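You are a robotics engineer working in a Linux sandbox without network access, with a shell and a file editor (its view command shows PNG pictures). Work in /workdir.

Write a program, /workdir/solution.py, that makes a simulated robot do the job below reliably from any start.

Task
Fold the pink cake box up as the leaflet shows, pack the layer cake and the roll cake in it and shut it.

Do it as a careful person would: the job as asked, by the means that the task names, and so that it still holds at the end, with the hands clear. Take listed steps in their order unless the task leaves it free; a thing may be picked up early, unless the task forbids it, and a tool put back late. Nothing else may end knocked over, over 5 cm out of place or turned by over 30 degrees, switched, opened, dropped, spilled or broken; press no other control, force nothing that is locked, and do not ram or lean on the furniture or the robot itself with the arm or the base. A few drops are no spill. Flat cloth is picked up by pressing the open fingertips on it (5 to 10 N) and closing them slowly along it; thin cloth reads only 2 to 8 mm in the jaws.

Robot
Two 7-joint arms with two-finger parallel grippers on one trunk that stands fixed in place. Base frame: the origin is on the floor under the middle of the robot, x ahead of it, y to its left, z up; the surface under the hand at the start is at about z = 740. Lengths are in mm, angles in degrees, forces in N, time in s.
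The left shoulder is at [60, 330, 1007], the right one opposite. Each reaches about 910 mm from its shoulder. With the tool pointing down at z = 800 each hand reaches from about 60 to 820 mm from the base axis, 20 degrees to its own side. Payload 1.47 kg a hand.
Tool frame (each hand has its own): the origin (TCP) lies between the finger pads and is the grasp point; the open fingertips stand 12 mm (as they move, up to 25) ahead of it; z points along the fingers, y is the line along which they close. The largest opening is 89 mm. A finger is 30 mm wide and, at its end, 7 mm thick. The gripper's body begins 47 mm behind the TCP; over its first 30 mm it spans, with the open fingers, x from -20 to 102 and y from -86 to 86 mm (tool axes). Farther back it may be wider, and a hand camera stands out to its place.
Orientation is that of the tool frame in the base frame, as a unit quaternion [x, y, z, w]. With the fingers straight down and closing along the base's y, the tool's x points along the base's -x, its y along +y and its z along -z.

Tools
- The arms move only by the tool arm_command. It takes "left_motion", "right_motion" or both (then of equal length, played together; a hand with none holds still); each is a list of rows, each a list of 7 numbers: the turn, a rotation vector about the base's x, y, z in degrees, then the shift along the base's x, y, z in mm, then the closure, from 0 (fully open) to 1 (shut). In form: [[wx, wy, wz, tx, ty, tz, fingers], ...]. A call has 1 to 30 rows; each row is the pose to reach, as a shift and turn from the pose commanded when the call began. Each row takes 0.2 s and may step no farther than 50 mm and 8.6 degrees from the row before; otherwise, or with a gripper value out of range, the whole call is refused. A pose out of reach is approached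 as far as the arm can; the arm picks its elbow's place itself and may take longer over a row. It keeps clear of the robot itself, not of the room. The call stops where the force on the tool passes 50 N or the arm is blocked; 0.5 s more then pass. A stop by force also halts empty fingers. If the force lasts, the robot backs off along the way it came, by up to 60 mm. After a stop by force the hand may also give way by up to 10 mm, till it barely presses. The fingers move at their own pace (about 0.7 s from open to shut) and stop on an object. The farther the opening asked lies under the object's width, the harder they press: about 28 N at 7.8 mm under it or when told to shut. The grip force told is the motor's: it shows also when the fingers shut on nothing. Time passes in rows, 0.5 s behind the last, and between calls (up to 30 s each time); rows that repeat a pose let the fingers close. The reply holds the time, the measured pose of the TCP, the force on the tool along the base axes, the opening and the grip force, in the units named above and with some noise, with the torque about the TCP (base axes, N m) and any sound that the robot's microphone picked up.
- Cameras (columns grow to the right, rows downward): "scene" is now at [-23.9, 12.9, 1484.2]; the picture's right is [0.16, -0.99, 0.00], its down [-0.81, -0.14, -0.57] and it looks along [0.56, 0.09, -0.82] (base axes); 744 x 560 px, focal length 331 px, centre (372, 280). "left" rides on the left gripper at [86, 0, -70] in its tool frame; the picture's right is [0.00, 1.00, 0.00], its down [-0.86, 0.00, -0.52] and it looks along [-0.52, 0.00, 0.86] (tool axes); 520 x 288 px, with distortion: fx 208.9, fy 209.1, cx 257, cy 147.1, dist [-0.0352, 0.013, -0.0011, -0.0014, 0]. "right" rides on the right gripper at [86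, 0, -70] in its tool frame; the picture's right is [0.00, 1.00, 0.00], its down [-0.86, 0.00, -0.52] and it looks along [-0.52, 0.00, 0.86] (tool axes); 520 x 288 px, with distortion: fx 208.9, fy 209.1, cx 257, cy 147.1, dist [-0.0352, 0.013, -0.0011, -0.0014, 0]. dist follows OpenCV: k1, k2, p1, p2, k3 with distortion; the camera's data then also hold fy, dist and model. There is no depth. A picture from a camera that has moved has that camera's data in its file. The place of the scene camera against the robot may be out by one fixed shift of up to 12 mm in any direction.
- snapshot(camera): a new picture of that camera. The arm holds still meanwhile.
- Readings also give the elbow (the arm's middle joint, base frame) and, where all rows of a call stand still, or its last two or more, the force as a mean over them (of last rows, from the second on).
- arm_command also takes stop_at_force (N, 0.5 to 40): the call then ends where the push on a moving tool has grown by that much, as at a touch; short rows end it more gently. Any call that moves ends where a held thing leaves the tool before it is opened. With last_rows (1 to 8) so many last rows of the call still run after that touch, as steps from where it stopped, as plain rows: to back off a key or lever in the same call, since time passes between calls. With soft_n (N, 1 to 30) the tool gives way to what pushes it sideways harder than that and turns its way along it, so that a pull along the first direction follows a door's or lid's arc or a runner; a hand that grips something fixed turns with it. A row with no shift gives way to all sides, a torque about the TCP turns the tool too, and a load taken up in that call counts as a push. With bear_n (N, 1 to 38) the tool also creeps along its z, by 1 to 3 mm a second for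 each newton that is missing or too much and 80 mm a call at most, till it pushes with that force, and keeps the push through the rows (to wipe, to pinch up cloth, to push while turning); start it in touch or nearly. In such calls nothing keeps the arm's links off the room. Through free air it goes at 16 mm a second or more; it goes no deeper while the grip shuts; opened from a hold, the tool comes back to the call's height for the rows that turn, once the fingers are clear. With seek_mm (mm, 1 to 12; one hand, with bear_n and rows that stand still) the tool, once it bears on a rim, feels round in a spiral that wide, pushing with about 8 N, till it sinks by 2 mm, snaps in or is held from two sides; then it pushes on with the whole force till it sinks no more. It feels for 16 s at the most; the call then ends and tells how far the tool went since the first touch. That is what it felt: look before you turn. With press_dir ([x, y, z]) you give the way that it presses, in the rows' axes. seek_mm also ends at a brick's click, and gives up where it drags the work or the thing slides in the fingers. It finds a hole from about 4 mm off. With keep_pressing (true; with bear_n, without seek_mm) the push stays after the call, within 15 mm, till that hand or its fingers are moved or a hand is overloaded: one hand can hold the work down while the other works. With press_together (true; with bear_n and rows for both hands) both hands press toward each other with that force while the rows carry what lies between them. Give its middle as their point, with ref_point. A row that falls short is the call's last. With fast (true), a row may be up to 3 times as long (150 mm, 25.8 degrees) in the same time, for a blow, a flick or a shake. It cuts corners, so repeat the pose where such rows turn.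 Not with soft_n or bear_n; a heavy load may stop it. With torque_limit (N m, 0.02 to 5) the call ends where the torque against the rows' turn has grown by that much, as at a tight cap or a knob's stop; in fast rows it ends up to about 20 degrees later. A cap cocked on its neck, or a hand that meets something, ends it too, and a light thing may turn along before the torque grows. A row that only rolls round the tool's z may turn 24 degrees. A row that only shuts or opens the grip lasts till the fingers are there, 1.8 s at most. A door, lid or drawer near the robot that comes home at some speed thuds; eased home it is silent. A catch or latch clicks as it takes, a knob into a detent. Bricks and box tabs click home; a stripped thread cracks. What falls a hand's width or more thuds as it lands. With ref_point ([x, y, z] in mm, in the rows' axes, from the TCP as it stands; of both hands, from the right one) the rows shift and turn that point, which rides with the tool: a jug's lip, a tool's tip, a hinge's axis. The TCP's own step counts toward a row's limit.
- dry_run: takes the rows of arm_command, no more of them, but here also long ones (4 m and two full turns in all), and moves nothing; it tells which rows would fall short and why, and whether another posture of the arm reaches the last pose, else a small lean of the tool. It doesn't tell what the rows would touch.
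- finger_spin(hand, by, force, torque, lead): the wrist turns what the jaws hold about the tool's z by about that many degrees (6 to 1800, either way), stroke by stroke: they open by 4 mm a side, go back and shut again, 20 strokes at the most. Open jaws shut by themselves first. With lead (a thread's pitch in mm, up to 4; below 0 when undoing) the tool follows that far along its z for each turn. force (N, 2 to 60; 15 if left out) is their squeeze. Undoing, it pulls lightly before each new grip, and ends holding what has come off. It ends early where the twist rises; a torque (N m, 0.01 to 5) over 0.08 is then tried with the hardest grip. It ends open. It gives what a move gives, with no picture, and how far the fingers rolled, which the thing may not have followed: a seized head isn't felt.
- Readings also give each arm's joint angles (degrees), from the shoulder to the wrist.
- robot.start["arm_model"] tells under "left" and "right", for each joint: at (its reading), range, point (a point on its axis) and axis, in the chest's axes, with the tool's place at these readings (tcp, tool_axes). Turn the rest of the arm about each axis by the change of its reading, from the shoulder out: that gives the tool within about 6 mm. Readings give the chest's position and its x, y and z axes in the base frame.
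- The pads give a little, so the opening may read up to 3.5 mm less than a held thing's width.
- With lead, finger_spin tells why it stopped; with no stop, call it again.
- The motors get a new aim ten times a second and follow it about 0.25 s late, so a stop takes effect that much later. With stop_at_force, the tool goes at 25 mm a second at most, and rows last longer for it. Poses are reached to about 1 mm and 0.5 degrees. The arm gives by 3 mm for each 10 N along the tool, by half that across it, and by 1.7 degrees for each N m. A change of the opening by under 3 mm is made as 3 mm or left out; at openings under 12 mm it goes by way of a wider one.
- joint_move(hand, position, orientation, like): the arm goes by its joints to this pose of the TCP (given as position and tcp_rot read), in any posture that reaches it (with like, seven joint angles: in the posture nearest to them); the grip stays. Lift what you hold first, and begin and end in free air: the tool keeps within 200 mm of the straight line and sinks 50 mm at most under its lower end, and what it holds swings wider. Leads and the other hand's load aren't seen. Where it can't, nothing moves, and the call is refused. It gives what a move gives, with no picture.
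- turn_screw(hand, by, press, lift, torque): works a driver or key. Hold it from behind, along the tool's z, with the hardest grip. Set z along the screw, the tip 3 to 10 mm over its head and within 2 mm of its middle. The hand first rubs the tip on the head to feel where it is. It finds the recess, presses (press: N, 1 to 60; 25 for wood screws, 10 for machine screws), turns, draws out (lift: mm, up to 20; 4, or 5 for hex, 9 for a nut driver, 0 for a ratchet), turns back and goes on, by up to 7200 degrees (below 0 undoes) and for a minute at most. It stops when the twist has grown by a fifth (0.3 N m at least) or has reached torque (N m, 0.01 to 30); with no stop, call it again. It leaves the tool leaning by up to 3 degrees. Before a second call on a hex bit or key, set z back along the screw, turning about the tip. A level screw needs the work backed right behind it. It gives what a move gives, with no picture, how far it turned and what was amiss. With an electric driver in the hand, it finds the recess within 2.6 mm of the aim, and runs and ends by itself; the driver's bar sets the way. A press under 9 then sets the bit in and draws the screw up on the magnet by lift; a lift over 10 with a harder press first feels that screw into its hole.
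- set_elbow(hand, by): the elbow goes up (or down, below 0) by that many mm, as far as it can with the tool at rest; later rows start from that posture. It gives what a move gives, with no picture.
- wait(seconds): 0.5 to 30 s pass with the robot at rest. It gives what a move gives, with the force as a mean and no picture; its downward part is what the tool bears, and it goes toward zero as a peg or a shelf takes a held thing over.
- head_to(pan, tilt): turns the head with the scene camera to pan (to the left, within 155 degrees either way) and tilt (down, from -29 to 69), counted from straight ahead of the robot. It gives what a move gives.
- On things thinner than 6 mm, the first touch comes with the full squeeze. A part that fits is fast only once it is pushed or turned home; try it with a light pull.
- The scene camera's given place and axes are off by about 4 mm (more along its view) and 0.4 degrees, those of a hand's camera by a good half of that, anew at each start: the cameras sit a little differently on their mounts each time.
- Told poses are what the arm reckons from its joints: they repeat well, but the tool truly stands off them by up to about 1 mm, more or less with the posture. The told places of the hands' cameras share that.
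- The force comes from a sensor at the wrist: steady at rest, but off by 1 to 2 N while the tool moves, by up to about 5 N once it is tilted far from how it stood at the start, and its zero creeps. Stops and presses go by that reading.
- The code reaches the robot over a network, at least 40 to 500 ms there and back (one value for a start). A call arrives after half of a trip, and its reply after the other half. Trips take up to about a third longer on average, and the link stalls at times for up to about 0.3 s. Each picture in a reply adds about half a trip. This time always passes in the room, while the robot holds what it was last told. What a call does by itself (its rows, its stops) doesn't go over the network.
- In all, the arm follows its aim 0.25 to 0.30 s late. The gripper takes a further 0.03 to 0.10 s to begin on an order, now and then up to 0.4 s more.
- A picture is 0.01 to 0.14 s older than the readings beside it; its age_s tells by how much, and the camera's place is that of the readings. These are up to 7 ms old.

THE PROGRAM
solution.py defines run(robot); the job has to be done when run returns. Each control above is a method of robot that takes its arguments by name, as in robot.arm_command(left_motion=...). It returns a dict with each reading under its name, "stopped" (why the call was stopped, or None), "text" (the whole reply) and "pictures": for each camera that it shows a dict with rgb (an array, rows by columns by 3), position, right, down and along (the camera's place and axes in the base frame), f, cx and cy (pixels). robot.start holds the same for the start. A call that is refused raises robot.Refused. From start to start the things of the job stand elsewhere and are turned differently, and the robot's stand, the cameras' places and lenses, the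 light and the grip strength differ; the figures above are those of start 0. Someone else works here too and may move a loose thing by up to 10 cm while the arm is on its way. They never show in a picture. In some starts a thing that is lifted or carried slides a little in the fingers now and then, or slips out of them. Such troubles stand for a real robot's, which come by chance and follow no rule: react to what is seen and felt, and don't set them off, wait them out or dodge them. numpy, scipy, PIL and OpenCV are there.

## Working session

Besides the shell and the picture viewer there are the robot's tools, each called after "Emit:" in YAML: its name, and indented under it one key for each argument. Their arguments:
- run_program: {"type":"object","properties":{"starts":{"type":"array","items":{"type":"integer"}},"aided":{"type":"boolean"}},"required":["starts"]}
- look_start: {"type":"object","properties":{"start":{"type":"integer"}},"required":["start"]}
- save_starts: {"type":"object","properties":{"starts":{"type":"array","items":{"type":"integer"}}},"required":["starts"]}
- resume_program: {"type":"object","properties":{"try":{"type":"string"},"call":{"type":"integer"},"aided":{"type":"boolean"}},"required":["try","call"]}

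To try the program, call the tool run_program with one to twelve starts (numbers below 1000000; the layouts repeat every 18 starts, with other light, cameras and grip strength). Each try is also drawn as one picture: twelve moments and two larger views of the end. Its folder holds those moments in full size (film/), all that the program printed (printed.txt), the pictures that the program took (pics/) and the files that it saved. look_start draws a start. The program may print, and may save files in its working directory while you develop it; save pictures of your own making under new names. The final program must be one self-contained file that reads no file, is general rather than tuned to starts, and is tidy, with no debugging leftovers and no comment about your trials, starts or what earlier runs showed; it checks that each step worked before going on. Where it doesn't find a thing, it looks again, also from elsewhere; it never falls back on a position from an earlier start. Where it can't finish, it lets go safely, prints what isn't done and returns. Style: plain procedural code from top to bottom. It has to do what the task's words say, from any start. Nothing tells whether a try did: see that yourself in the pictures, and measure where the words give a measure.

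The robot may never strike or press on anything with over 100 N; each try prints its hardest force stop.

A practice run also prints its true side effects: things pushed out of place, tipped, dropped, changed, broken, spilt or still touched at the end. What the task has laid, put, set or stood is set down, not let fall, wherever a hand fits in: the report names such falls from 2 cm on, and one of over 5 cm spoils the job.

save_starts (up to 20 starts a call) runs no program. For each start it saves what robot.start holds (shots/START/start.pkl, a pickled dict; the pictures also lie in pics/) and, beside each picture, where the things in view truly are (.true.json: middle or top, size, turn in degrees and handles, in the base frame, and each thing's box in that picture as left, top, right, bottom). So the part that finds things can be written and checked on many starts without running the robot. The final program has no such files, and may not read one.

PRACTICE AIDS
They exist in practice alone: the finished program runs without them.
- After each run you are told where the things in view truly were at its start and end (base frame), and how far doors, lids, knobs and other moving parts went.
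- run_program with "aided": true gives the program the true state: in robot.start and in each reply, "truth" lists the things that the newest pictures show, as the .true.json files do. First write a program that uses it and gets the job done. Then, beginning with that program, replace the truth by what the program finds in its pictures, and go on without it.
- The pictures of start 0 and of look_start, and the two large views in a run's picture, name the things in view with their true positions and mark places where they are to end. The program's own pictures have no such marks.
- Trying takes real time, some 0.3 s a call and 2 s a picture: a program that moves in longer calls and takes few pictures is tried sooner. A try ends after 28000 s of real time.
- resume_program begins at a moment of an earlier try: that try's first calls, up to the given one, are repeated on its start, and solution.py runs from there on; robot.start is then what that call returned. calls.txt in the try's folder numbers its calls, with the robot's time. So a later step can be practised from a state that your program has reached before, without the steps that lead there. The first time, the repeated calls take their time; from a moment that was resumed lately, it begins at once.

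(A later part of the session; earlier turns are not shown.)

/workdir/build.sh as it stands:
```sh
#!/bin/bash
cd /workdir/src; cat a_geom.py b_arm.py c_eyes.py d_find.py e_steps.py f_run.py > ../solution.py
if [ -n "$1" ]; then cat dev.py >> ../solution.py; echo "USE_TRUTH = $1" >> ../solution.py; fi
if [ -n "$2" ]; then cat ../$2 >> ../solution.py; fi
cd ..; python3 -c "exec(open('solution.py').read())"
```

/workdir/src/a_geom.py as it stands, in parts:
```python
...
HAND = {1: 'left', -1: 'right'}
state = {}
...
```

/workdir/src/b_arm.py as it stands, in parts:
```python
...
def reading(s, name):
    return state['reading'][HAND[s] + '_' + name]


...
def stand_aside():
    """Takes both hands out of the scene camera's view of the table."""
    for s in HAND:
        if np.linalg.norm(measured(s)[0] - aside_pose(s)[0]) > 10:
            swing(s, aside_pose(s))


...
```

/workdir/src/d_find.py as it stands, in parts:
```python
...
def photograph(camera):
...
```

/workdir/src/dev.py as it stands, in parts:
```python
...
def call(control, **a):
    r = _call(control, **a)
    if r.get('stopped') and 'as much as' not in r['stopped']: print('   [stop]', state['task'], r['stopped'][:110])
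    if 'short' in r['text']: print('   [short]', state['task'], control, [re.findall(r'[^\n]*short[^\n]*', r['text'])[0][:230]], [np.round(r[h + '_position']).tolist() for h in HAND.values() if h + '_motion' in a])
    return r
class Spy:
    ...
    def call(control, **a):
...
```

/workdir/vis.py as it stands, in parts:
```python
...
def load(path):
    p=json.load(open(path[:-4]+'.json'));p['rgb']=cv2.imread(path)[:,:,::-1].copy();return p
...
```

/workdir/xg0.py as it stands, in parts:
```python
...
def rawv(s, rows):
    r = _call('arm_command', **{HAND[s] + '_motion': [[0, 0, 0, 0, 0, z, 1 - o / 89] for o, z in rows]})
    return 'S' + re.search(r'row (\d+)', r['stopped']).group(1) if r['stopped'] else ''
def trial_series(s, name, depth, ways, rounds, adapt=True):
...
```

Emit:
run_program:
  starts: [4,6,11,0]
  aided: true

```text
start 4: the program ran to its end; ended at 364 s after 239 calls; force stops 0; side effects: layer cake broken; roll cake broken; picture: runs/097_start4/film.png
truly, at the start (base frame, mm): pink cake box middle [562.0, -28.0, 741.0], turned -108.0 degrees; layer cake middle [671.0, 388.0, 769.0], turned -150.0 degrees; pink cake box inside top [566.0, -29.0, 742.0], turned -108.0 degrees; roll cake middle [711.0, -298.0, 769.0], turned -155.0 degrees; pink cake box left front ear middle [513.0, 116.0, 741.0], turned to -0.0 degrees (shut 90.0, open 0.0); pink cake box front wall middle [474.0, 1.0, 741.0], turned to 0.0 degrees (shut 90.0, open 0.0); pink cake box left outer wall middle [601.0, 91.0, 741.0], turned to 0.0 degrees (shut 90.0, open 0.0); pink cake box left wall top middle [610.0, 121.0, 741.0], turned to 0.0 degrees (shut 90.0, open 0.0); pink cake box left inner wall middle [620.0, 150.0, 741.0], turned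 to 0.0 degrees (shut 90.0, open 0.0); pink cake box right front ear middle [438.0, -115.0, 741.0], turned to -0.0 degrees (shut 90.0, open 0.0); pink cake box left back ear middle [686.0, 60.0, 741.0], turned to 0.0 degrees (shut 90.0, open 0.0); pink cake box back wall middle [650.0, -57.0, 741.0], turned to -0.0 degrees (shut 90.0, open 0.0); pink cake box right outer wall middle [523.0, -147.0, 741.0], turned to 0.0 degrees (shut 90.0, open 0.0); pink cake box right wall top middle [513.0, -176.0, 741.0], turned to 0.0 degrees (shut 90.0, open 0.0); black work board middle [671.0, 388.0, 746.0], turned -150.0 degrees
truly, at the end (base frame, mm): pink cake box right front ear middle [438.0, -115.0, 741.0], turned to -0.0 degrees (shut 90.0, open 0.0)
truly, parts that move: pink cake box left front ear turns from 90 (shut) to 0 (open) degrees: -0 at the start, -0 to -0 on the way, -0 at the end; pink cake box front wall turns from 90 (shut) to 0 (open) degrees: 0 at the start, 0 to 0 on the way, 0 at the end; pink cake box left outer wall turns from 90 (shut) to 0 (open) degrees: 0 at the start, 0 to 0 on the way, 0 at the end; pink cake box left wall top turns from 90 (shut) to 0 (open) degrees: 0 at the start, 0 to 0 on the way, 0 at the end; pink cake box left inner wall turns from 90 (shut) to 0 (open) degrees: 0 at the start, 0 to 0 on the way, 0 at the end; pink cake box right front ear turns from 90 (shut) to 0 (open) degrees: -0 at the start, -0 to -0 on the way, -0 at the end; pink cake box left back ear turns from 90 (shut) to 0 (open) degrees: 0 at the start, 0 to 0 on the way, 0 at the end; pink cake box back wall turns from 90 (shut) to 0 (open) degrees: -0 at the start, -0 to -0 on the way, -0 at the end
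layer cake C(1.3 1.8 5.7):5.4/43 C(1.3 1.5 5.6):5.4/43 C(1.3 1.8 6.2):5.5/43 C(1.3 1.8 6.2):5.3/43 C(1.3 1.8 5.7):5.8/44 C(1.5 1.8 5.8):6.1/44 C(2.2 1.2 6.3):5.3/43 C(1.8 1.2 6.0):5.9/43 C(2.0 1.5 7.0):5.6/43 C(2.1 1.2 5.8):5.7/43 C(1.3 1.8 4.7):4.8/42 C(1.3 1.5 5.0):5.1/42 C(1.3 1.5 5.4):5.3/43 C(1.7 -3.9 14.6)s1!:3.0/38
roll cake C(1.5 1.8 5.7):6.2/45 C(1.3 1.8 5.4):5.8/44 C(1.2 1.8 5.9):5.7/44 C(2.1 1.5 6.0):6.3/44 C(1.3 0.8 8.0)s2!:1.2/36 C(2.0 2.2 7.3):7.5/41 C(2.2 2.2 8.6):9.0/44 C(2.0 2.2 8.1):7.6/42 C(2.0 2.2 7.8):7.4/41 C(1.9 1.9 9.3):8.6/43 C(2.0 1.9 8.9):8.8/43 C(2.0 2.2 7.8):8.1/42 C(1.8 2.2 8.2):8.5/43 C(2.1 2.2 7.0):7.6/42
The box is folded, packed and shut.

start 6: the program ran to its end; ended at 243 s after 159 calls; force stops 0; side effects: layer cake broken; roll cake broken; picture: runs/097_start6/film.png
truly, at the start (base frame, mm): pink cake box middle [547.0, 90.0, 741.0], turned -106.0 degrees; layer cake middle [638.0, 435.0, 769.0], turned -50.0 degrees; pink cake box inside top [550.0, 88.0, 742.0], turned -106.0 degrees; roll cake middle [618.0, -220.0, 769.0], turned -93.0 degrees; pink cake box right inner wall middle [495.0, -90.0, 741.0], turned to 0.0 degrees (shut 90.0, open 0.0); pink cake box right wall top middle [503.0, -61.0, 741.0], turned to 0.0 degrees (shut 90.0, open 0.0); pink cake box left front ear middle [493.0, 232.0, 741.0], turned to -0.0 degrees (shut 90.0, open 0.0); pink cake box right outer wall middle [512.0, -31.0, 741.0], turned to 0.0 degrees (shut 90.0, open 0.0); pink cake box right front ear middle [425.0, -2.0, 741.0], turned to -0.0 degrees (shut 90.0, open 0.0); pink cake box left inner wall middle [598.0, 269.0, 741.0], turned to 0.0 degrees (shut 90.0, open 0.0); pink cake box left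 wall top middle [590.0, 240.0, 741.0], turned to 0.0 degrees (shut 90.0, open 0.0); pink cake box left outer wall middle [581.0, 210.0, 741.0], turned to 0.0 degrees (shut 90.0, open 0.0); red work board middle [618.0, -220.0, 746.0], turned -93.0 degrees; pink cake box right back ear middle [600.0, -53.0, 741.0], turned to 0.0 degrees (shut 90.0, open 0.0); black work board middle [638.0, 435.0, 746.0], turned -50.0 degrees; pink cake box front wall middle [458.0, 115.0, 741.0], turned to 0.0 degrees (shut 90.0, open 0.0)
truly, at the end (base frame, mm): 
truly, parts that move: pink cake box right inner wall turns from 90 (shut) to 0 (open) degrees: 0 at the start, 0 to 0 on the way, 0 at the end; pink cake box right wall top turns from 90 (shut) to 0 (open) degrees: 0 at the start, 0 to 0 on the way, 0 at the end; pink cake box left front ear turns from 90 (shut) to 0 (open) degrees: -0 at the start, -0 to -0 on the way, -0 at the end; pink cake box right outer wall turns from 90 (shut) to 0 (open) degrees: 0 at the start, 0 to 0 on the way, 0 at the end; pink cake box right front ear turns from 90 (shut) to 0 (open) degrees: -0 at the start, -0 to -0 on the way, -0 at the end; pink cake box left inner wall turns from 90 (shut) to 0 (open) degrees: 0 at the start, 0 to 0 on the way, 0 at the end; pink cake box left wall top turns from 90 (shut) to 0 (open) degrees: 0 at the start, 0 to 0 on the way, 0 at the end; pink cake box left outer wall turns from 90 (shut) to 0 (open) degrees: 0 at the start, 0 to 0 on the way, 0 at the end
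layer cake C(1.3 0.8 8.0):5.4/43 C(2.4 1.2 3.4):3.6/39 CS1(1.9 0.7 1.4)!:1.4/33 C(2.0 1.5 8.0):8.8/40 C(2.0 1.5 8.7):8.9/41 C(1.3 1.2 11.1):7.6/38 C(2.2 1.5 8.1):7.4/38 C(2.0 1.2 8.7):8.7/40 C(2.2 1.5 7.4):7.4/38 C(2.0 1.5 8.6):8.5/40 C(2.2 1.5 7.8):7.8/38 C(1.9 1.2 7.8)!:7.0/37 C(1.3 1.2 9.6):7.0/37 C(1.5 0.5 11.5):7.4/38
roll cake C(2.0 1.2 6.1):5.8/43 C(1.7 -4.6 13.6)s1!:0.6/34 C(2.4 1.7 7.4):7.0/39 C(1.7 -1.1 22.2):2.5/30
The box is folded, packed and shut.

start 11: the program ran to its end; ended at 204 s after 167 calls; force stops 0; side effects: layer cake broken; roll cake broken; picture: runs/097_start11/film.png
truly, at the start (base frame, mm): pink cake box middle [448.0, -61.0, 741.0], turned -58.0 degrees; layer cake middle [550.0, 293.0, 769.0], turned 99.0 degrees; pink cake box inside top [451.0, -59.0, 742.0], turned -58.0 degrees; roll cake middle [561.0, -373.0, 769.0], turned 14.0 degrees; pink cake box left back ear middle [461.0, 91.0, 741.0], turned to 0.0 degrees (shut 90.0, open 0.0); pink cake box left lid wing middle [548.0, 131.0, 741.0], turned to 0.0 degrees (shut 90.0, open 0.0); pink cake box left outer wall middle [382.0, 45.0, 741.0], turned to 0.0 degrees (shut 90.0, open 0.0); pink cake box right front ear middle [435.0, -212.0, 741.0], turned to -0.0 degrees (shut 90.0, open 0.0); pink cake box left wall top middle [365.0, 72.0, 741.0], turned to 0.0 degrees (shut 90.0, open 0.0); pink cake box back wall middle [526.0, -12.0, 741.0], turned to -0.0 degrees (shut 90.0, open 0.0); pink cake box left inner wall middle [349.0, 98.0, 741.0], turned to 0.0 degrees (shut 90.0, open 0.0); pink cake box lid middle [604.0, 37.0, 741.0], turned to 0.0 degrees (shut 90.0, open 0.0); pink cake box right inner wall middle [547.0, -219.0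, 741.0], turned to 0.0 degrees (shut 90.0, open 0.0); pink cake box right wall top middle [530.0, -193.0, 741.0], turned to 0.0 degrees (shut 90.0, open 0.0); pink cake box right outer wall middle [514.0, -167.0, 741.0], turned to 0.0 degrees (shut 90.0, open 0.0); red work board middle [561.0, -373.0, 746.0], turned 14.0 degrees
truly, at the end (base frame, mm): pink cake box middle [448.0, -61.0, 741.0], turned -58.0 degrees; pink cake box right front ear middle [435.0, -212.0, 741.0], turned to -0.0 degrees (shut 90.0, open 0.0); pink cake box front wall middle [369.0, -109.0, 741.0], turned to 0.0 degrees (shut 90.0, open 0.0); pink cake box left inner wall middle [349.0, 98.0, 741.0], turned to 0.0 degrees (shut 90.0, open 0.0)
truly, parts that move: pink cake box left back ear turns from 90 (shut) to 0 (open) degrees: 0 at the start, 0 to 0 on the way, 0 at the end; pink cake box left lid wing turns from 90 (shut) to 0 (open) degrees: 0 at the start, 0 to 0 on the way, 0 at the end; pink cake box left outer wall turns from 90 (shut) to 0 (open) degrees: 0 at the start, 0 to 0 on the way, 0 at the end; pink cake box right front ear turns from 90 (shut) to 0 (open) degrees: -0 at the start, -0 to -0 on the way, -0 at the end; pink cake box left wall top turns from 90 (shut) to 0 (open) degrees: 0 at the start, 0 to 0 on the way, 0 at the end; pink cake box back wall turns from 90 (shut) to 0 (open) degrees: -0 at the start, -0 to -0 on the way, -0 at the end; pink cake box left inner wall turns from 90 (shut) to 0 (open) degrees: 0 at the start, 0 to 0 on the way, 0 at the end; pink cake box lid turns from 90 (shut) to 0 (open) degrees: 0 at the start, 0 to 0 on the way, 0 at the end
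layer cake C(1.7 1.0 6.7):6.0/43 C(1.2 -4.0 15.6)s2!:1.6/36 C(1.0 0.9 8.8):7.2/40 C(1.2 -3.0 18.0)s2!:3.3/33 C(1.1 0.1 14.7)s3!:1.6/28
roll cake C(1.8 1.4 7.0):7.0/46 CS1(1.8 0.6 6.0)s3!:1.4/35 C(1.5 2.7 10.1):9.8/45 C(1.2 2.3 11.0):9.5/45 C(1.0 2.3 10.8):9.1/44 C(1.0 1.9 11.5):9.5/44 C(1.9 2.7 8.7):8.2/42 C(1.9 2.3 9.6):9.4/44 C(1.7 2.3 9.0):9.1/44 C(1.6 2.3 9.2):9.2/44 C(1.0 1.9 11.2):9.3/44 C(1.6 2.3 9.1):8.9/43 C(1.6 2.3 9.4):9.2/44 C(1.7 2.3 8.9):9.0/44
The box is folded, packed and shut.

start 0: the program ran to its end; ended at 281 s after 239 calls; force stops 0; side effects: none; picture: runs/097_start0/film.png
truly, at the start (base frame, mm): pink cake box middle [434.0, 80.0, 741.0], turned -120.0 degrees; layer cake middle [655.0, 398.0, 769.0], turned -51.0 degrees; pink cake box inside top [438.0, 78.0, 742.0], turned -120.0 degrees; roll cake middle [618.0, -226.0, 769.0], turned 132.0 degrees; pink cake box left front ear middle [416.0, 231.0, 741.0], turned to -0.0 degrees (shut 90.0, open 0.0); pink cake box left inner wall middle [528.0, 242.0, 741.0], turned to 0.0 degrees (shut 90.0, open 0.0); pink cake box left wall top middle [512.0, 216.0, 741.0], turned to 0.0 degrees (shut 90.0, open 0.0); pink cake box left outer wall middle [497.0, 188.0, 741.0], turned to 0.0 degrees (shut 90.0, open 0.0); pink cake box front wall middle [354.0, 126.0, 741.0], turned to 0.0 degrees (shut 90.0, open 0.0); pink cake box left back ear middle [574.0, 140.0, 741.0], turned to 0.0 degrees (shut 90.0, open 0.0); black work board middle [655.0, 398.0, 746.0], turned -51.0 degrees; pink cake box back wall middle [514.0, 34.0, 741.0], turned to -0.0 degrees (shut 90.0, open 0.0); pink cake box left lid wing middle [650.0, 82.0, 741.0], turned to 0.0 degrees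 (shut 90.0, open 0.0); pink cake box right front ear middle [295.0, 20.0, 741.0], turned to -0.0 degrees (shut 90.0, open 0.0); bread plate middle [470.0, -950.0, 795.0], turned 0.0 degrees; pink cake box right outer wall middle [372.0, -28.0, 741.0], turned to 0.0 degrees (shut 90.0, open 0.0)
truly, at the end (base frame, mm): pink cake box middle [434.0, 80.0, 741.0], turned -120.0 degrees; pink cake box left front ear middle [416.0, 231.0, 741.0], turned to -0.0 degrees (shut 90.0, open 0.0); pink cake box front wall middle [354.0, 126.0, 741.0], turned to 0.0 degrees (shut 90.0, open 0.0); pink cake box right inner wall middle [341.0, -82.0, 741.0], turned to 0.0 degrees (shut 90.0, open 0.0)
truly, parts that move: pink cake box left front ear turns from 90 (shut) to 0 (open) degrees: -0 at the start, -0 to -0 on the way, -0 at the end; pink cake box left inner wall turns from 90 (shut) to 0 (open) degrees: 0 at the start, 0 to 0 on the way, 0 at the end; pink cake box left wall top turns from 90 (shut) to 0 (open) degrees: 0 at the start, 0 to 0 on the way, 0 at the end; pink cake box left outer wall turns from 90 (shut) to 0 (open) degrees: 0 at the start, 0 to 0 on the way, 0 at the end; pink cake box front wall turns from 90 (shut) to 0 (open) degrees: 0 at the start, 0 to 0 on the way, 0 at the end; pink cake box left back ear turns from 90 (shut) to 0 (open) degrees: 0 at the start, 0 to 0 on the way, 0 at the end; pink cake box back wall turns from 90 (shut) to 0 (open) degrees: -0 at the start, -0 to -0 on the way, -0 at the end; pink cake box left lid wing turns from 90 (shut) to 0 (open) degrees: 0 at the start, 0 to 0 on the way, 0 at the end
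layer cake C(1.5 1.8 6.4):6.3/45 C(0.9 1.8 6.1):5.6/44 C(1.1 1.8 5.7):5.7/44 C(1.0 2.3 6.6):5.4/43 C(1.0 1.8 5.2):5.7/44 C(1.0 2.3 6.1):5.0/43 C(1.0 2.3 6.2):5.6/44 C(1.0 2.3 6.0):5.4/43 C(1.2 2.3 6.0):5.5/43 C(1.0 2.3 5.8):5.7/44 C(1.0 2.3 5.4):5.6/44 C(1.0 2.3 5.8):5.3/43 C(1.0 2.3 5.5):5.3/43 C(1.0 2.3 5.5):5.8/44
roll cake C(1.7 1.8 6.8):6.1/44 C(0.9 1.8 5.7):5.7/44 C(1.0 1.8 6.2):5.4/43 C(1.2 1.8 6.3):5.7/44 C(1.4 1.8 5.6):5.7/44 C(1.0 1.8 5.8):5.4/43 C(1.0 1.8 5.8):5.7/44 C(1.0 1.8 5.6):5.5/43 C(1.0 1.8 5.3):5.4/43 C(1.0 1.8 5.6):5.6/44 C(1.0 1.8 6.2):5.7/44 C(1.0 1.8 5.9):5.3/43 C(1.0 1.8 5.6):5.5/43 C(1.0 1.8 5.9):5.5/43
The box is folded, packed and shut.
```

```bash
cd /workdir && cat > xg.py <<'EOF'
exec(open('/workdir/xg0.py').read())
print = builtins.print
def fastG(n, d=9.8, back=3.2):
    def way(s, w0):
        t0 = state['reading']['time_s']
        rawv(s, [(46, 4)])
        S = rawv(s, [(w0 - d if i < n else w0 - d + back, -0.5 * (i + 1)) for i in range(8)]); w = reading(s, 'gripper_width'); f = reading(s, 'gripper_force')
        return S + '(%.1f %.1f)' % (w - w0 + d - back, f), w0 - d + back
    return way
def pack_and_shut():
  for s, name, depth in ((1, 'layer cake', 24), (-1, 'roll cake', 21)):
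    trial_series(s, name, depth, dict(a=fastG(1), b=fastG(2)), 8)
  stand_aside(); call('head_to', pan=150, tilt=-20); photograph('scene')
EOF
./build.sh False xg.py
```

```text
(no output)
```

Emit:
run_program:
  starts: [4,6,11]
  aided: true

```text
start 4: the program ran to its end; ended at 505 s after 301 calls; force stops 0; side effects: layer cake broken; picture: runs/098_start4/film.png
truly, at the start (base frame, mm): pink cake box middle [562.0, -28.0, 741.0], turned -108.0 degrees; layer cake middle [671.0, 388.0, 769.0], turned -150.0 degrees; pink cake box inside top [566.0, -29.0, 742.0], turned -108.0 degrees; roll cake middle [711.0, -298.0, 769.0], turned -155.0 degrees; pink cake box left front ear middle [513.0, 116.0, 741.0], turned to -0.0 degrees (shut 90.0, open 0.0); pink cake box front wall middle [474.0, 1.0, 741.0], turned to 0.0 degrees (shut 90.0, open 0.0); pink cake box left outer wall middle [601.0, 91.0, 741.0], turned to 0.0 degrees (shut 90.0, open 0.0); pink cake box left wall top middle [610.0, 121.0, 741.0], turned to 0.0 degrees (shut 90.0, open 0.0); pink cake box left inner wall middle [620.0, 150.0, 741.0], turned to 0.0 degrees (shut 90.0, open 0.0); pink cake box right front ear middle [438.0, -115.0, 741.0], turned to -0.0 degrees (shut 90.0, open 0.0); pink cake box left back ear middle [686.0, 60.0, 741.0], turned to 0.0 degrees (shut 90.0, open 0.0); pink cake box back wall middle [650.0, -57.0, 741.0], turned to -0.0 degrees (shut 90.0, open 0.0); pink cake box right outer wall middle [523.0, -147.0, 741.0], turned to 0.0 degrees (shut 90.0, open 0.0); pink cake box right wall top middle [513.0, -176.0, 741.0], turned to 0.0 degrees (shut 90.0, open 0.0); black work board middle [671.0, 388.0, 746.0], turned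 -150.0 degrees
truly, at the end (base frame, mm): pink cake box middle [562.0, -28.0, 741.0], turned -108.0 degrees; layer cake middle [670.0, 396.0, 769.0], turned -140.0 degrees; pink cake box inside top [566.0, -29.0, 742.0], turned -108.0 degrees; roll cake middle [725.0, -290.0, 769.0], turned -161.0 degrees; pink cake box right inner wall middle [504.0, -206.0, 741.0], turned to 0.0 degrees (shut 90.0, open 0.0); pink cake box right wall top middle [513.0, -176.0, 741.0], turned to 0.0 degrees (shut 90.0, open 0.0); pink cake box right front ear middle [438.0, -115.0, 741.0], turned to -0.0 degrees (shut 90.0, open 0.0); pink cake box right outer wall middle [523.0, -147.0, 741.0], turned to 0.0 degrees (shut 90.0, open 0.0); black work board middle [673.0, 388.0, 746.0], turned -150.0 degrees
truly, parts that move: pink cake box left front ear turns from 90 (shut) to 0 (open) degrees: -0 at the start, -0 to -0 on the way, -0 at the end; pink cake box front wall turns from 90 (shut) to 0 (open) degrees: 0 at the start, 0 to 0 on the way, 0 at the end; pink cake box left outer wall turns from 90 (shut) to 0 (open) degrees: 0 at the start, 0 to 0 on the way, 0 at the end; pink cake box left wall top turns from 90 (shut) to 0 (open) degrees: 0 at the start, 0 to 0 on the way, 0 at the end; pink cake box left inner wall turns from 90 (shut) to 0 (open) degrees: 0 at the start, 0 to 0 on the way, 0 at the end; pink cake box right front ear turns from 90 (shut) to 0 (open) degrees: -0 at the start, -0 to -0 on the way, -0 at the end; pink cake box left back ear turns from 90 (shut) to 0 (open) degrees: 0 at the start, 0 to 0 on the way, 0 at the end; pink cake box back wall turns from 90 (shut) to 0 (open) degrees: -0 at the start, -0 to -0 on the way, -0 at the end
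layer cake a(-1.1 6.9)!:6.0/44 b(-1.4 7.3)!:3.4/41 a(0.3 0.2)!:0.3/36 b(0.8 3.1):2.7/35 a(-1.2 6.5)!:6.5/40 b(-0.9 6.9)!:5.9/39 a(-0.2 0.2)!:0.9/32 b(1.4 4.2):4.2/34 a(0.7 2.7):2.8/31 b(1.4 4.6):2.8/31 a(-1.0 6.0)!:5.9/35 b(0.7 3.6):3.0/31 a(-1.0 6.8)!:6.2/35 b(-1.0 6.5)!:5.7/34 a(1.1 2.1):1.7/29 b(1.3 4.1):3.8/31
roll cake a(-1.1 6.8)!:5.7/44 b(-1.1 6.2)!:6.0/44 a(-1.1 5.3)!:5.7/44 b(-1.4 7.1)!:6.7/45 a(-1.1 5.7)!:5.8/44 b(-1.1 6.1)!:5.9/44 a(-1.1 6.3)!:5.4/43 b(-1.1 6.0)!:5.7/44 a(-1.1 5.7)!:5.7/44 b(-1.1 5.8)!:5.6/44 a(0.6 4.0):3.9/42 b(0.6 2.3):2.0/39 a(0.4 4.6)!:4.7/41 b(1.0 3.6):3.0/39 a(-1.0 5.7)!:6.2/43 b(-1.3 7.2)!:7.1/43
The box is folded, packed and shut.

start 6: the program ran to its end; ended at 231 s after 139 calls; force stops 0; side effects: layer cake broken; roll cake broken; picture: runs/098_start6/film.png
truly, at the start (base frame, mm): pink cake box middle [547.0, 90.0, 741.0], turned -106.0 degrees; layer cake middle [638.0, 435.0, 769.0], turned -50.0 degrees; pink cake box inside top [550.0, 88.0, 742.0], turned -106.0 degrees; roll cake middle [618.0, -220.0, 769.0], turned -93.0 degrees; pink cake box right inner wall middle [495.0, -90.0, 741.0], turned to 0.0 degrees (shut 90.0, open 0.0); pink cake box right wall top middle [503.0, -61.0, 741.0], turned to 0.0 degrees (shut 90.0, open 0.0); pink cake box left front ear middle [493.0, 232.0, 741.0], turned to -0.0 degrees (shut 90.0, open 0.0); pink cake box right outer wall middle [512.0, -31.0, 741.0], turned to 0.0 degrees (shut 90.0, open 0.0); pink cake box right front ear middle [425.0, -2.0, 741.0], turned to -0.0 degrees (shut 90.0, open 0.0); pink cake box left inner wall middle [598.0, 269.0, 741.0], turned to 0.0 degrees (shut 90.0, open 0.0); pink cake box left wall top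 middle [590.0, 240.0, 741.0], turned to 0.0 degrees (shut 90.0, open 0.0); pink cake box left outer wall middle [581.0, 210.0, 741.0], turned to 0.0 degrees (shut 90.0, open 0.0); red work board middle [618.0, -220.0, 746.0], turned -93.0 degrees; pink cake box right back ear middle [600.0, -53.0, 741.0], turned to 0.0 degrees (shut 90.0, open 0.0); black work board middle [638.0, 435.0, 746.0], turned -50.0 degrees; pink cake box front wall middle [458.0, 115.0, 741.0], turned to 0.0 degrees (shut 90.0, open 0.0)
truly, at the end (base frame, mm): pink cake box middle [547.0, 90.0, 741.0], turned -106.0 degrees; layer cake middle [639.0, 432.0, 769.0], turned -52.0 degrees; pink cake box inside top [550.0, 88.0, 742.0], turned -106.0 degrees; roll cake middle [619.0, -221.0, 769.0], turned -89.0 degrees; pink cake box left front ear middle [493.0, 232.0, 741.0], turned to -0.0 degrees (shut 90.0, open 0.0); black work board middle [638.0, 435.0, 746.0], turned -50.0 degrees; pink cake box left inner wall middle [598.0, 269.0, 741.0], turned to 0.0 degrees (shut 90.0, open 0.0); pink cake box left wall top middle [590.0, 240.0, 741.0], turned to 0.0 degrees (shut 90.0, open 0.0); pink cake box left outer wall middle [581.0, 210.0, 741.0], turned to 0.0 degrees (shut 90.0, open 0.0); pink cake box front wall middle [458.0, 115.0, 741.0], turned to 0.0 degrees (shut 90.0, open 0.0)
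truly, parts that move: pink cake box right inner wall turns from 90 (shut) to 0 (open) degrees: 0 at the start, 0 to 0 on the way, 0 at the end; pink cake box right wall top turns from 90 (shut) to 0 (open) degrees: 0 at the start, 0 to 0 on the way, 0 at the end; pink cake box left front ear turns from 90 (shut) to 0 (open) degrees: -0 at the start, -0 to -0 on the way, -0 at the end; pink cake box right outer wall turns from 90 (shut) to 0 (open) degrees: 0 at the start, 0 to 0 on the way, 0 at the end; pink cake box right front ear turns from 90 (shut) to 0 (open) degrees: -0 at the start, -0 to -0 on the way, -0 at the end; pink cake box left inner wall turns from 90 (shut) to 0 (open) degrees: 0 at the start, 0 to 0 on the way, 0 at the end; pink cake box left wall top turns from 90 (shut) to 0 (open) degrees: 0 at the start, 0 to 0 on the way, 0 at the end; pink cake box left outer wall turns from 90 (shut) to 0 (open) degrees: 0 at the start, 0 to 0 on the way, 0 at the end
layer cake a(-1.1 7.3)!:5.7/43 b(3.0 0.0)!:0.9/38 a(-4.2 13.2)!:2.0/35 b(0.6 5.7)s2s1!:2.5/34 a(0.4 2.2)!:1.8/31 b(1.0 4.3):3.4/31 a(1.7 7.6)s2!:1.8/28 b(0.8 4.0):3.5/29
roll cake a(1.7 5.3):1.0/37 b(-0.7 8.1)!:7.9/43 a(0.6 1.6):1.5/34 b(-0.2 6.3):5.9/37 a(0.9 1.5):1.7/31 b(0.2 2.4):2.1/29
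The box is folded, packed and shut.

start 11: the program ran to its end; ended at 343 s after 247 calls; force stops 0; side effects: layer cake broken; roll cake broken; picture: runs/098_start11/film.png
truly, at the start (base frame, mm): pink cake box middle [448.0, -61.0, 741.0], turned -58.0 degrees; layer cake middle [550.0, 293.0, 769.0], turned 99.0 degrees; pink cake box inside top [451.0, -59.0, 742.0], turned -58.0 degrees; roll cake middle [561.0, -373.0, 769.0], turned 14.0 degrees; pink cake box left back ear middle [461.0, 91.0, 741.0], turned to 0.0 degrees (shut 90.0, open 0.0); pink cake box left lid wing middle [548.0, 131.0, 741.0], turned to 0.0 degrees (shut 90.0, open 0.0); pink cake box left outer wall middle [382.0, 45.0, 741.0], turned to 0.0 degrees (shut 90.0, open 0.0); pink cake box right front ear middle [435.0, -212.0, 741.0], turned to -0.0 degrees (shut 90.0, open 0.0); pink cake box left wall top middle [365.0, 72.0, 741.0], turned to 0.0 degrees (shut 90.0, open 0.0); pink cake box back wall middle [526.0, -12.0, 741.0], turned to -0.0 degrees (shut 90.0, open 0.0); pink cake box left inner wall middle [349.0, 98.0, 741.0], turned to 0.0 degrees (shut 90.0, open 0.0); pink cake box lid middle [604.0, 37.0, 741.0], turned to 0.0 degrees (shut 90.0, open 0.0); pink cake box right inner wall middle [547.0, -219.0, 741.0], turned to 0.0 degrees (shut 90.0, open 0.0); pink cake box right wall top middle [530.0, -193.0, 741.0], turned to 0.0 degrees (shut 90.0, open 0.0); pink cake box right outer wall middle [514.0, -167.0, 741.0], turned to 0.0 degrees (shut 90.0, open 0.0); red work board middle [561.0, -373.0, 746.0], turned 14.0 degrees
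truly, at the end (base frame, mm): pink cake box middle [448.0, -61.0, 741.0], turned -58.0 degrees; layer cake middle [550.0, 293.0, 769.0], turned 100.0 degrees; pink cake box inside top [451.0, -59.0, 742.0], turned -58.0 degrees; roll cake middle [571.0, -371.0, 769.0], turned 16.0 degrees; red work board middle [562.0, -373.0, 746.0], turned 14.0 degrees; pink cake box right front ear middle [435.0, -212.0, 741.0], turned to -0.0 degrees (shut 90.0, open 0.0); black work board middle [550.0, 293.0, 746.0], turned 99.0 degrees; pink cake box right inner wall middle [547.0, -219.0, 741.0], turned to 0.0 degrees (shut 90.0, open 0.0); pink cake box right wall top middle [530.0, -193.0, 741.0], turned to 0.0 degrees (shut 90.0, open 0.0); pink cake box front wall middle [369.0, -109.0, 741.0], turned to 0.0 degrees (shut 90.0, open 0.0); pink cake box right outer wall middle [514.0, -167.0, 741.0], turned to 0.0 degrees (shut 90.0, open 0.0); pink cake box left inner wall middle [349.0, 98.0, 741.0], turned to 0.0 degrees (shut 90.0, open 0.0)
truly, parts that move: pink cake box left back ear turns from 90 (shut) to 0 (open) degrees: 0 at the start, 0 to 0 on the way, 0 at the end; pink cake box left lid wing turns from 90 (shut) to 0 (open) degrees: 0 at the start, 0 to 0 on the way, 0 at the end; pink cake box left outer wall turns from 90 (shut) to 0 (open) degrees: 0 at the start, 0 to 0 on the way, 0 at the end; pink cake box right front ear turns from 90 (shut) to 0 (open) degrees: -0 at the start, -0 to -0 on the way, -0 at the end; pink cake box left wall top turns from 90 (shut) to 0 (open) degrees: 0 at the start, 0 to 0 on the way, 0 at the end; pink cake box back wall turns from 90 (shut) to 0 (open) degrees: -0 at the start, -0 to -0 on the way, -0 at the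 end; pink cake box left inner wall turns from 90 (shut) to 0 (open) degrees: 0 at the start, 0 to 0 on the way, 0 at the end; pink cake box lid turns from 90 (shut) to 0 (open) degrees: 0 at the start, 0 to 0 on the way, 0 at the end
layer cake a(-1.1 7.0)!:5.5/43 b(-0.3 0.1)!:1.0/37 a(1.0 4.9):4.1/38 b(-0.6 7.6)!:6.6/41 a(0.6 5.2):3.4/37 b(1.4 4.8):2.4/36 a(-0.2 7.2)!:6.6/40 b(0.6 3.0)!:1.9/33 a(0.6 1.6)!:1.2/30 bS8(1.8 5.1):3.0/30
roll cake a(-1.1 5.9)!:5.9/44 b(-1.1 6.1):5.7/44 a(-1.1 6.3):5.4/43 b(0.1 2.5):2.7/40 a(-0.7 7.0)!:6.8/44 b(0.5 2.0):1.9/38 a(-0.2 6.6)!:7.0/43 b(-0.6 8.2)!:7.5/43 a(0.6 2.1):1.9/35 b(1.3 4.2):4.0/37 a(0.1 3.0):3.1/34 b(0.5 2.9):2.1/33 a(1.6 4.7):4.1/35 b(0.8 3.6):1.7/31 a(2.0 3.1):3.7/31 b(0.9 2.6):1.9/29
The box is folded, packed and shut.
```

```bash
cd /workdir && ls runs/098_start6 runs/098_start6/film runs/097_start6/pics; cat mos.py; cat shots/6/pics/*scene*.true.json 2>/dev/null | python3 -c "
import json,sys
t=json.load(sys.stdin); t=t.get('things',t) if isinstance(t,dict) else t
for x in t:
  if 'cake' in x['name'] and 'box' not in x['name'] or 'board' in x['name']: print(x)
" 2>&1 | head -20; ls shots/6
```

```text
runs/097_start6/pics:
000_left.json
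000_left.png
000_right.json
000_right.png
000_scene.json
000_scene.png
005_scene.json
005_scene.png
146_scene.json
146_scene.png
189_scene.json
189_scene.png
190_left.json
190_left.png
191_right.json
191_right.png

runs/098_start6:
calls.txt
film
film.png
log.pkl
pics
printed.txt
solution.py

runs/098_start6/film:
00_0s.png
01_16s.png
02_35s.png
03_53s.png
04_71s.png
05_90s.png
06_114s.png
07_131s.png
08_154s.png
09_181s.png
10_214s.png
11_231s.png
import sys,cv2,numpy as np,glob
# mos.py run idx...   (idx = number in the order of pictures taken by the program)
run=sys.argv[1]; ims=[]
files=[f for f in sorted(glob.glob(f'runs/{run}/pics/*.png')) if '/000_' not in f]
for k in sys.argv[2:]:
    f=files[int(k)]; im=cv2.imread(f)
    if 'scene' in f: im=cv2.resize(im[130:400,192:552],(520,390),interpolation=cv2.INTER_CUBIC)
    else: im=np.vstack([im,np.zeros((102,520,3),np.uint8)])
    cv2.putText(im,k+' '+f[-14:-4],(5,18),0,0.5,(0,255,255),1); ims.append(im)
n=3 if len(ims)>4 else 2
while len(ims)%n: ims.append(np.zeros_like(ims[0]))
cv2.imwrite('tmp/m.png',np.vstack([np.hstack(ims[i:i+n]) for i in range(0,len(ims),n)]))
{'name': 'layer cake', 'centre': [638.0, 435.0, 769.0], 'size': [140.0, 42.0, 34.0], 'yaw': -50.0, 'tilt': 0, 'foot_top_z': [752.0, 786.0], 'box': [240, 234, 292, 267]}
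{'name': 'roll cake', 'centre': [618.0, -220.0, 769.0], 'size': [140.0, 42.0, 35.0], 'yaw': -93.0, 'tilt': 0, 'foot_top_z': [752.0, 787.0], 'box': [469, 273, 526, 297]}
{'name': 'red work board', 'centre': [618.0, -220.0, 746.0], 'size': [180.0, 100.0, 12.0], 'yaw': -93.0, 'tilt': 0, 'foot_top_z': [740.0, 752.0], 'box': [460, 270, 530, 311]}
{'name': 'black work board', 'centre': [638.0, 435.0, 746.0], 'size': [180.0, 100.0, 12.0], 'yaw': -50.0, 'tilt': 0, 'foot_top_z': [740.0, 752.0], 'box': [233, 234, 303, 279]}
pics
start.pkl
```

View /workdir/runs/098_start6/film.png

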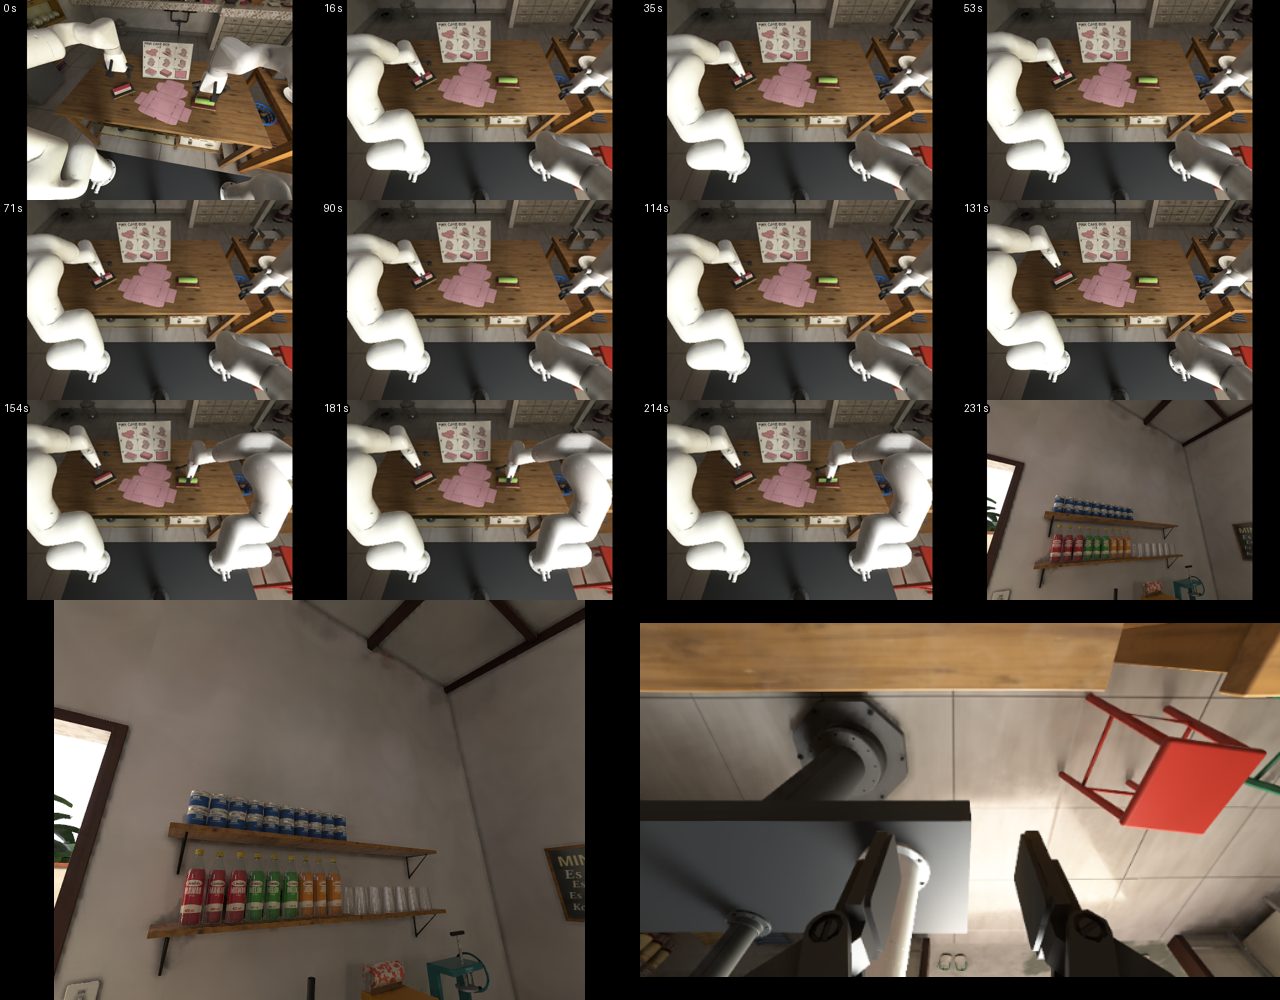

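```bash
cd /workdir && cat > xg.py <<'EOF'
exec(open('/workdir/xg0.py').read())
print = builtins.print
def deep(d):
    def way(s, w0):
        t0 = state['reading']['time_s']
        S = rawv(s, [(w0 - d, 0)]); dt = state['reading']['time_s'] - t0; w = reading(s, 'gripper_width'); f = reading(s, 'gripper_force')
        return S + '(%.1f %.1f %.1f)' % (dt - state['base'], w - w0 + d, f), w0 - d
    return way
def pack_and_shut():
  ts = []
  for k in range(6):
    t0 = state['reading']['time_s']; rawv(1, [(89, 0)]); ts.append(state['reading']['time_s'] - t0)
  state['base'] = np.median(ts); out = 'base %.2f' % state['base']
  for s in HAND:
    ts = []
    for k in range(8):
      t0 = state['reading']['time_s']; rawv(s, [(35 if k % 2 else 50, 0)]); ts.append(state['reading']['time_s'] - t0 - state['base'])
    rawv(s, [(0, 0)]); out += ' %s shut %.1f' % (np.round(ts, 1), reading(s, 'gripper_force'))
  print(out)
  for s, name, depth in ((1, 'layer cake', 24), (-1, 'roll cake', 21)):
    trial_series(s, name, depth, dict(A=deep(6.7)), 7)
  stand_aside(); call('head_to', pan=150, tilt=-20); photograph('scene')
EOF
./build.sh False xg.py
```

```text
(no output)
```

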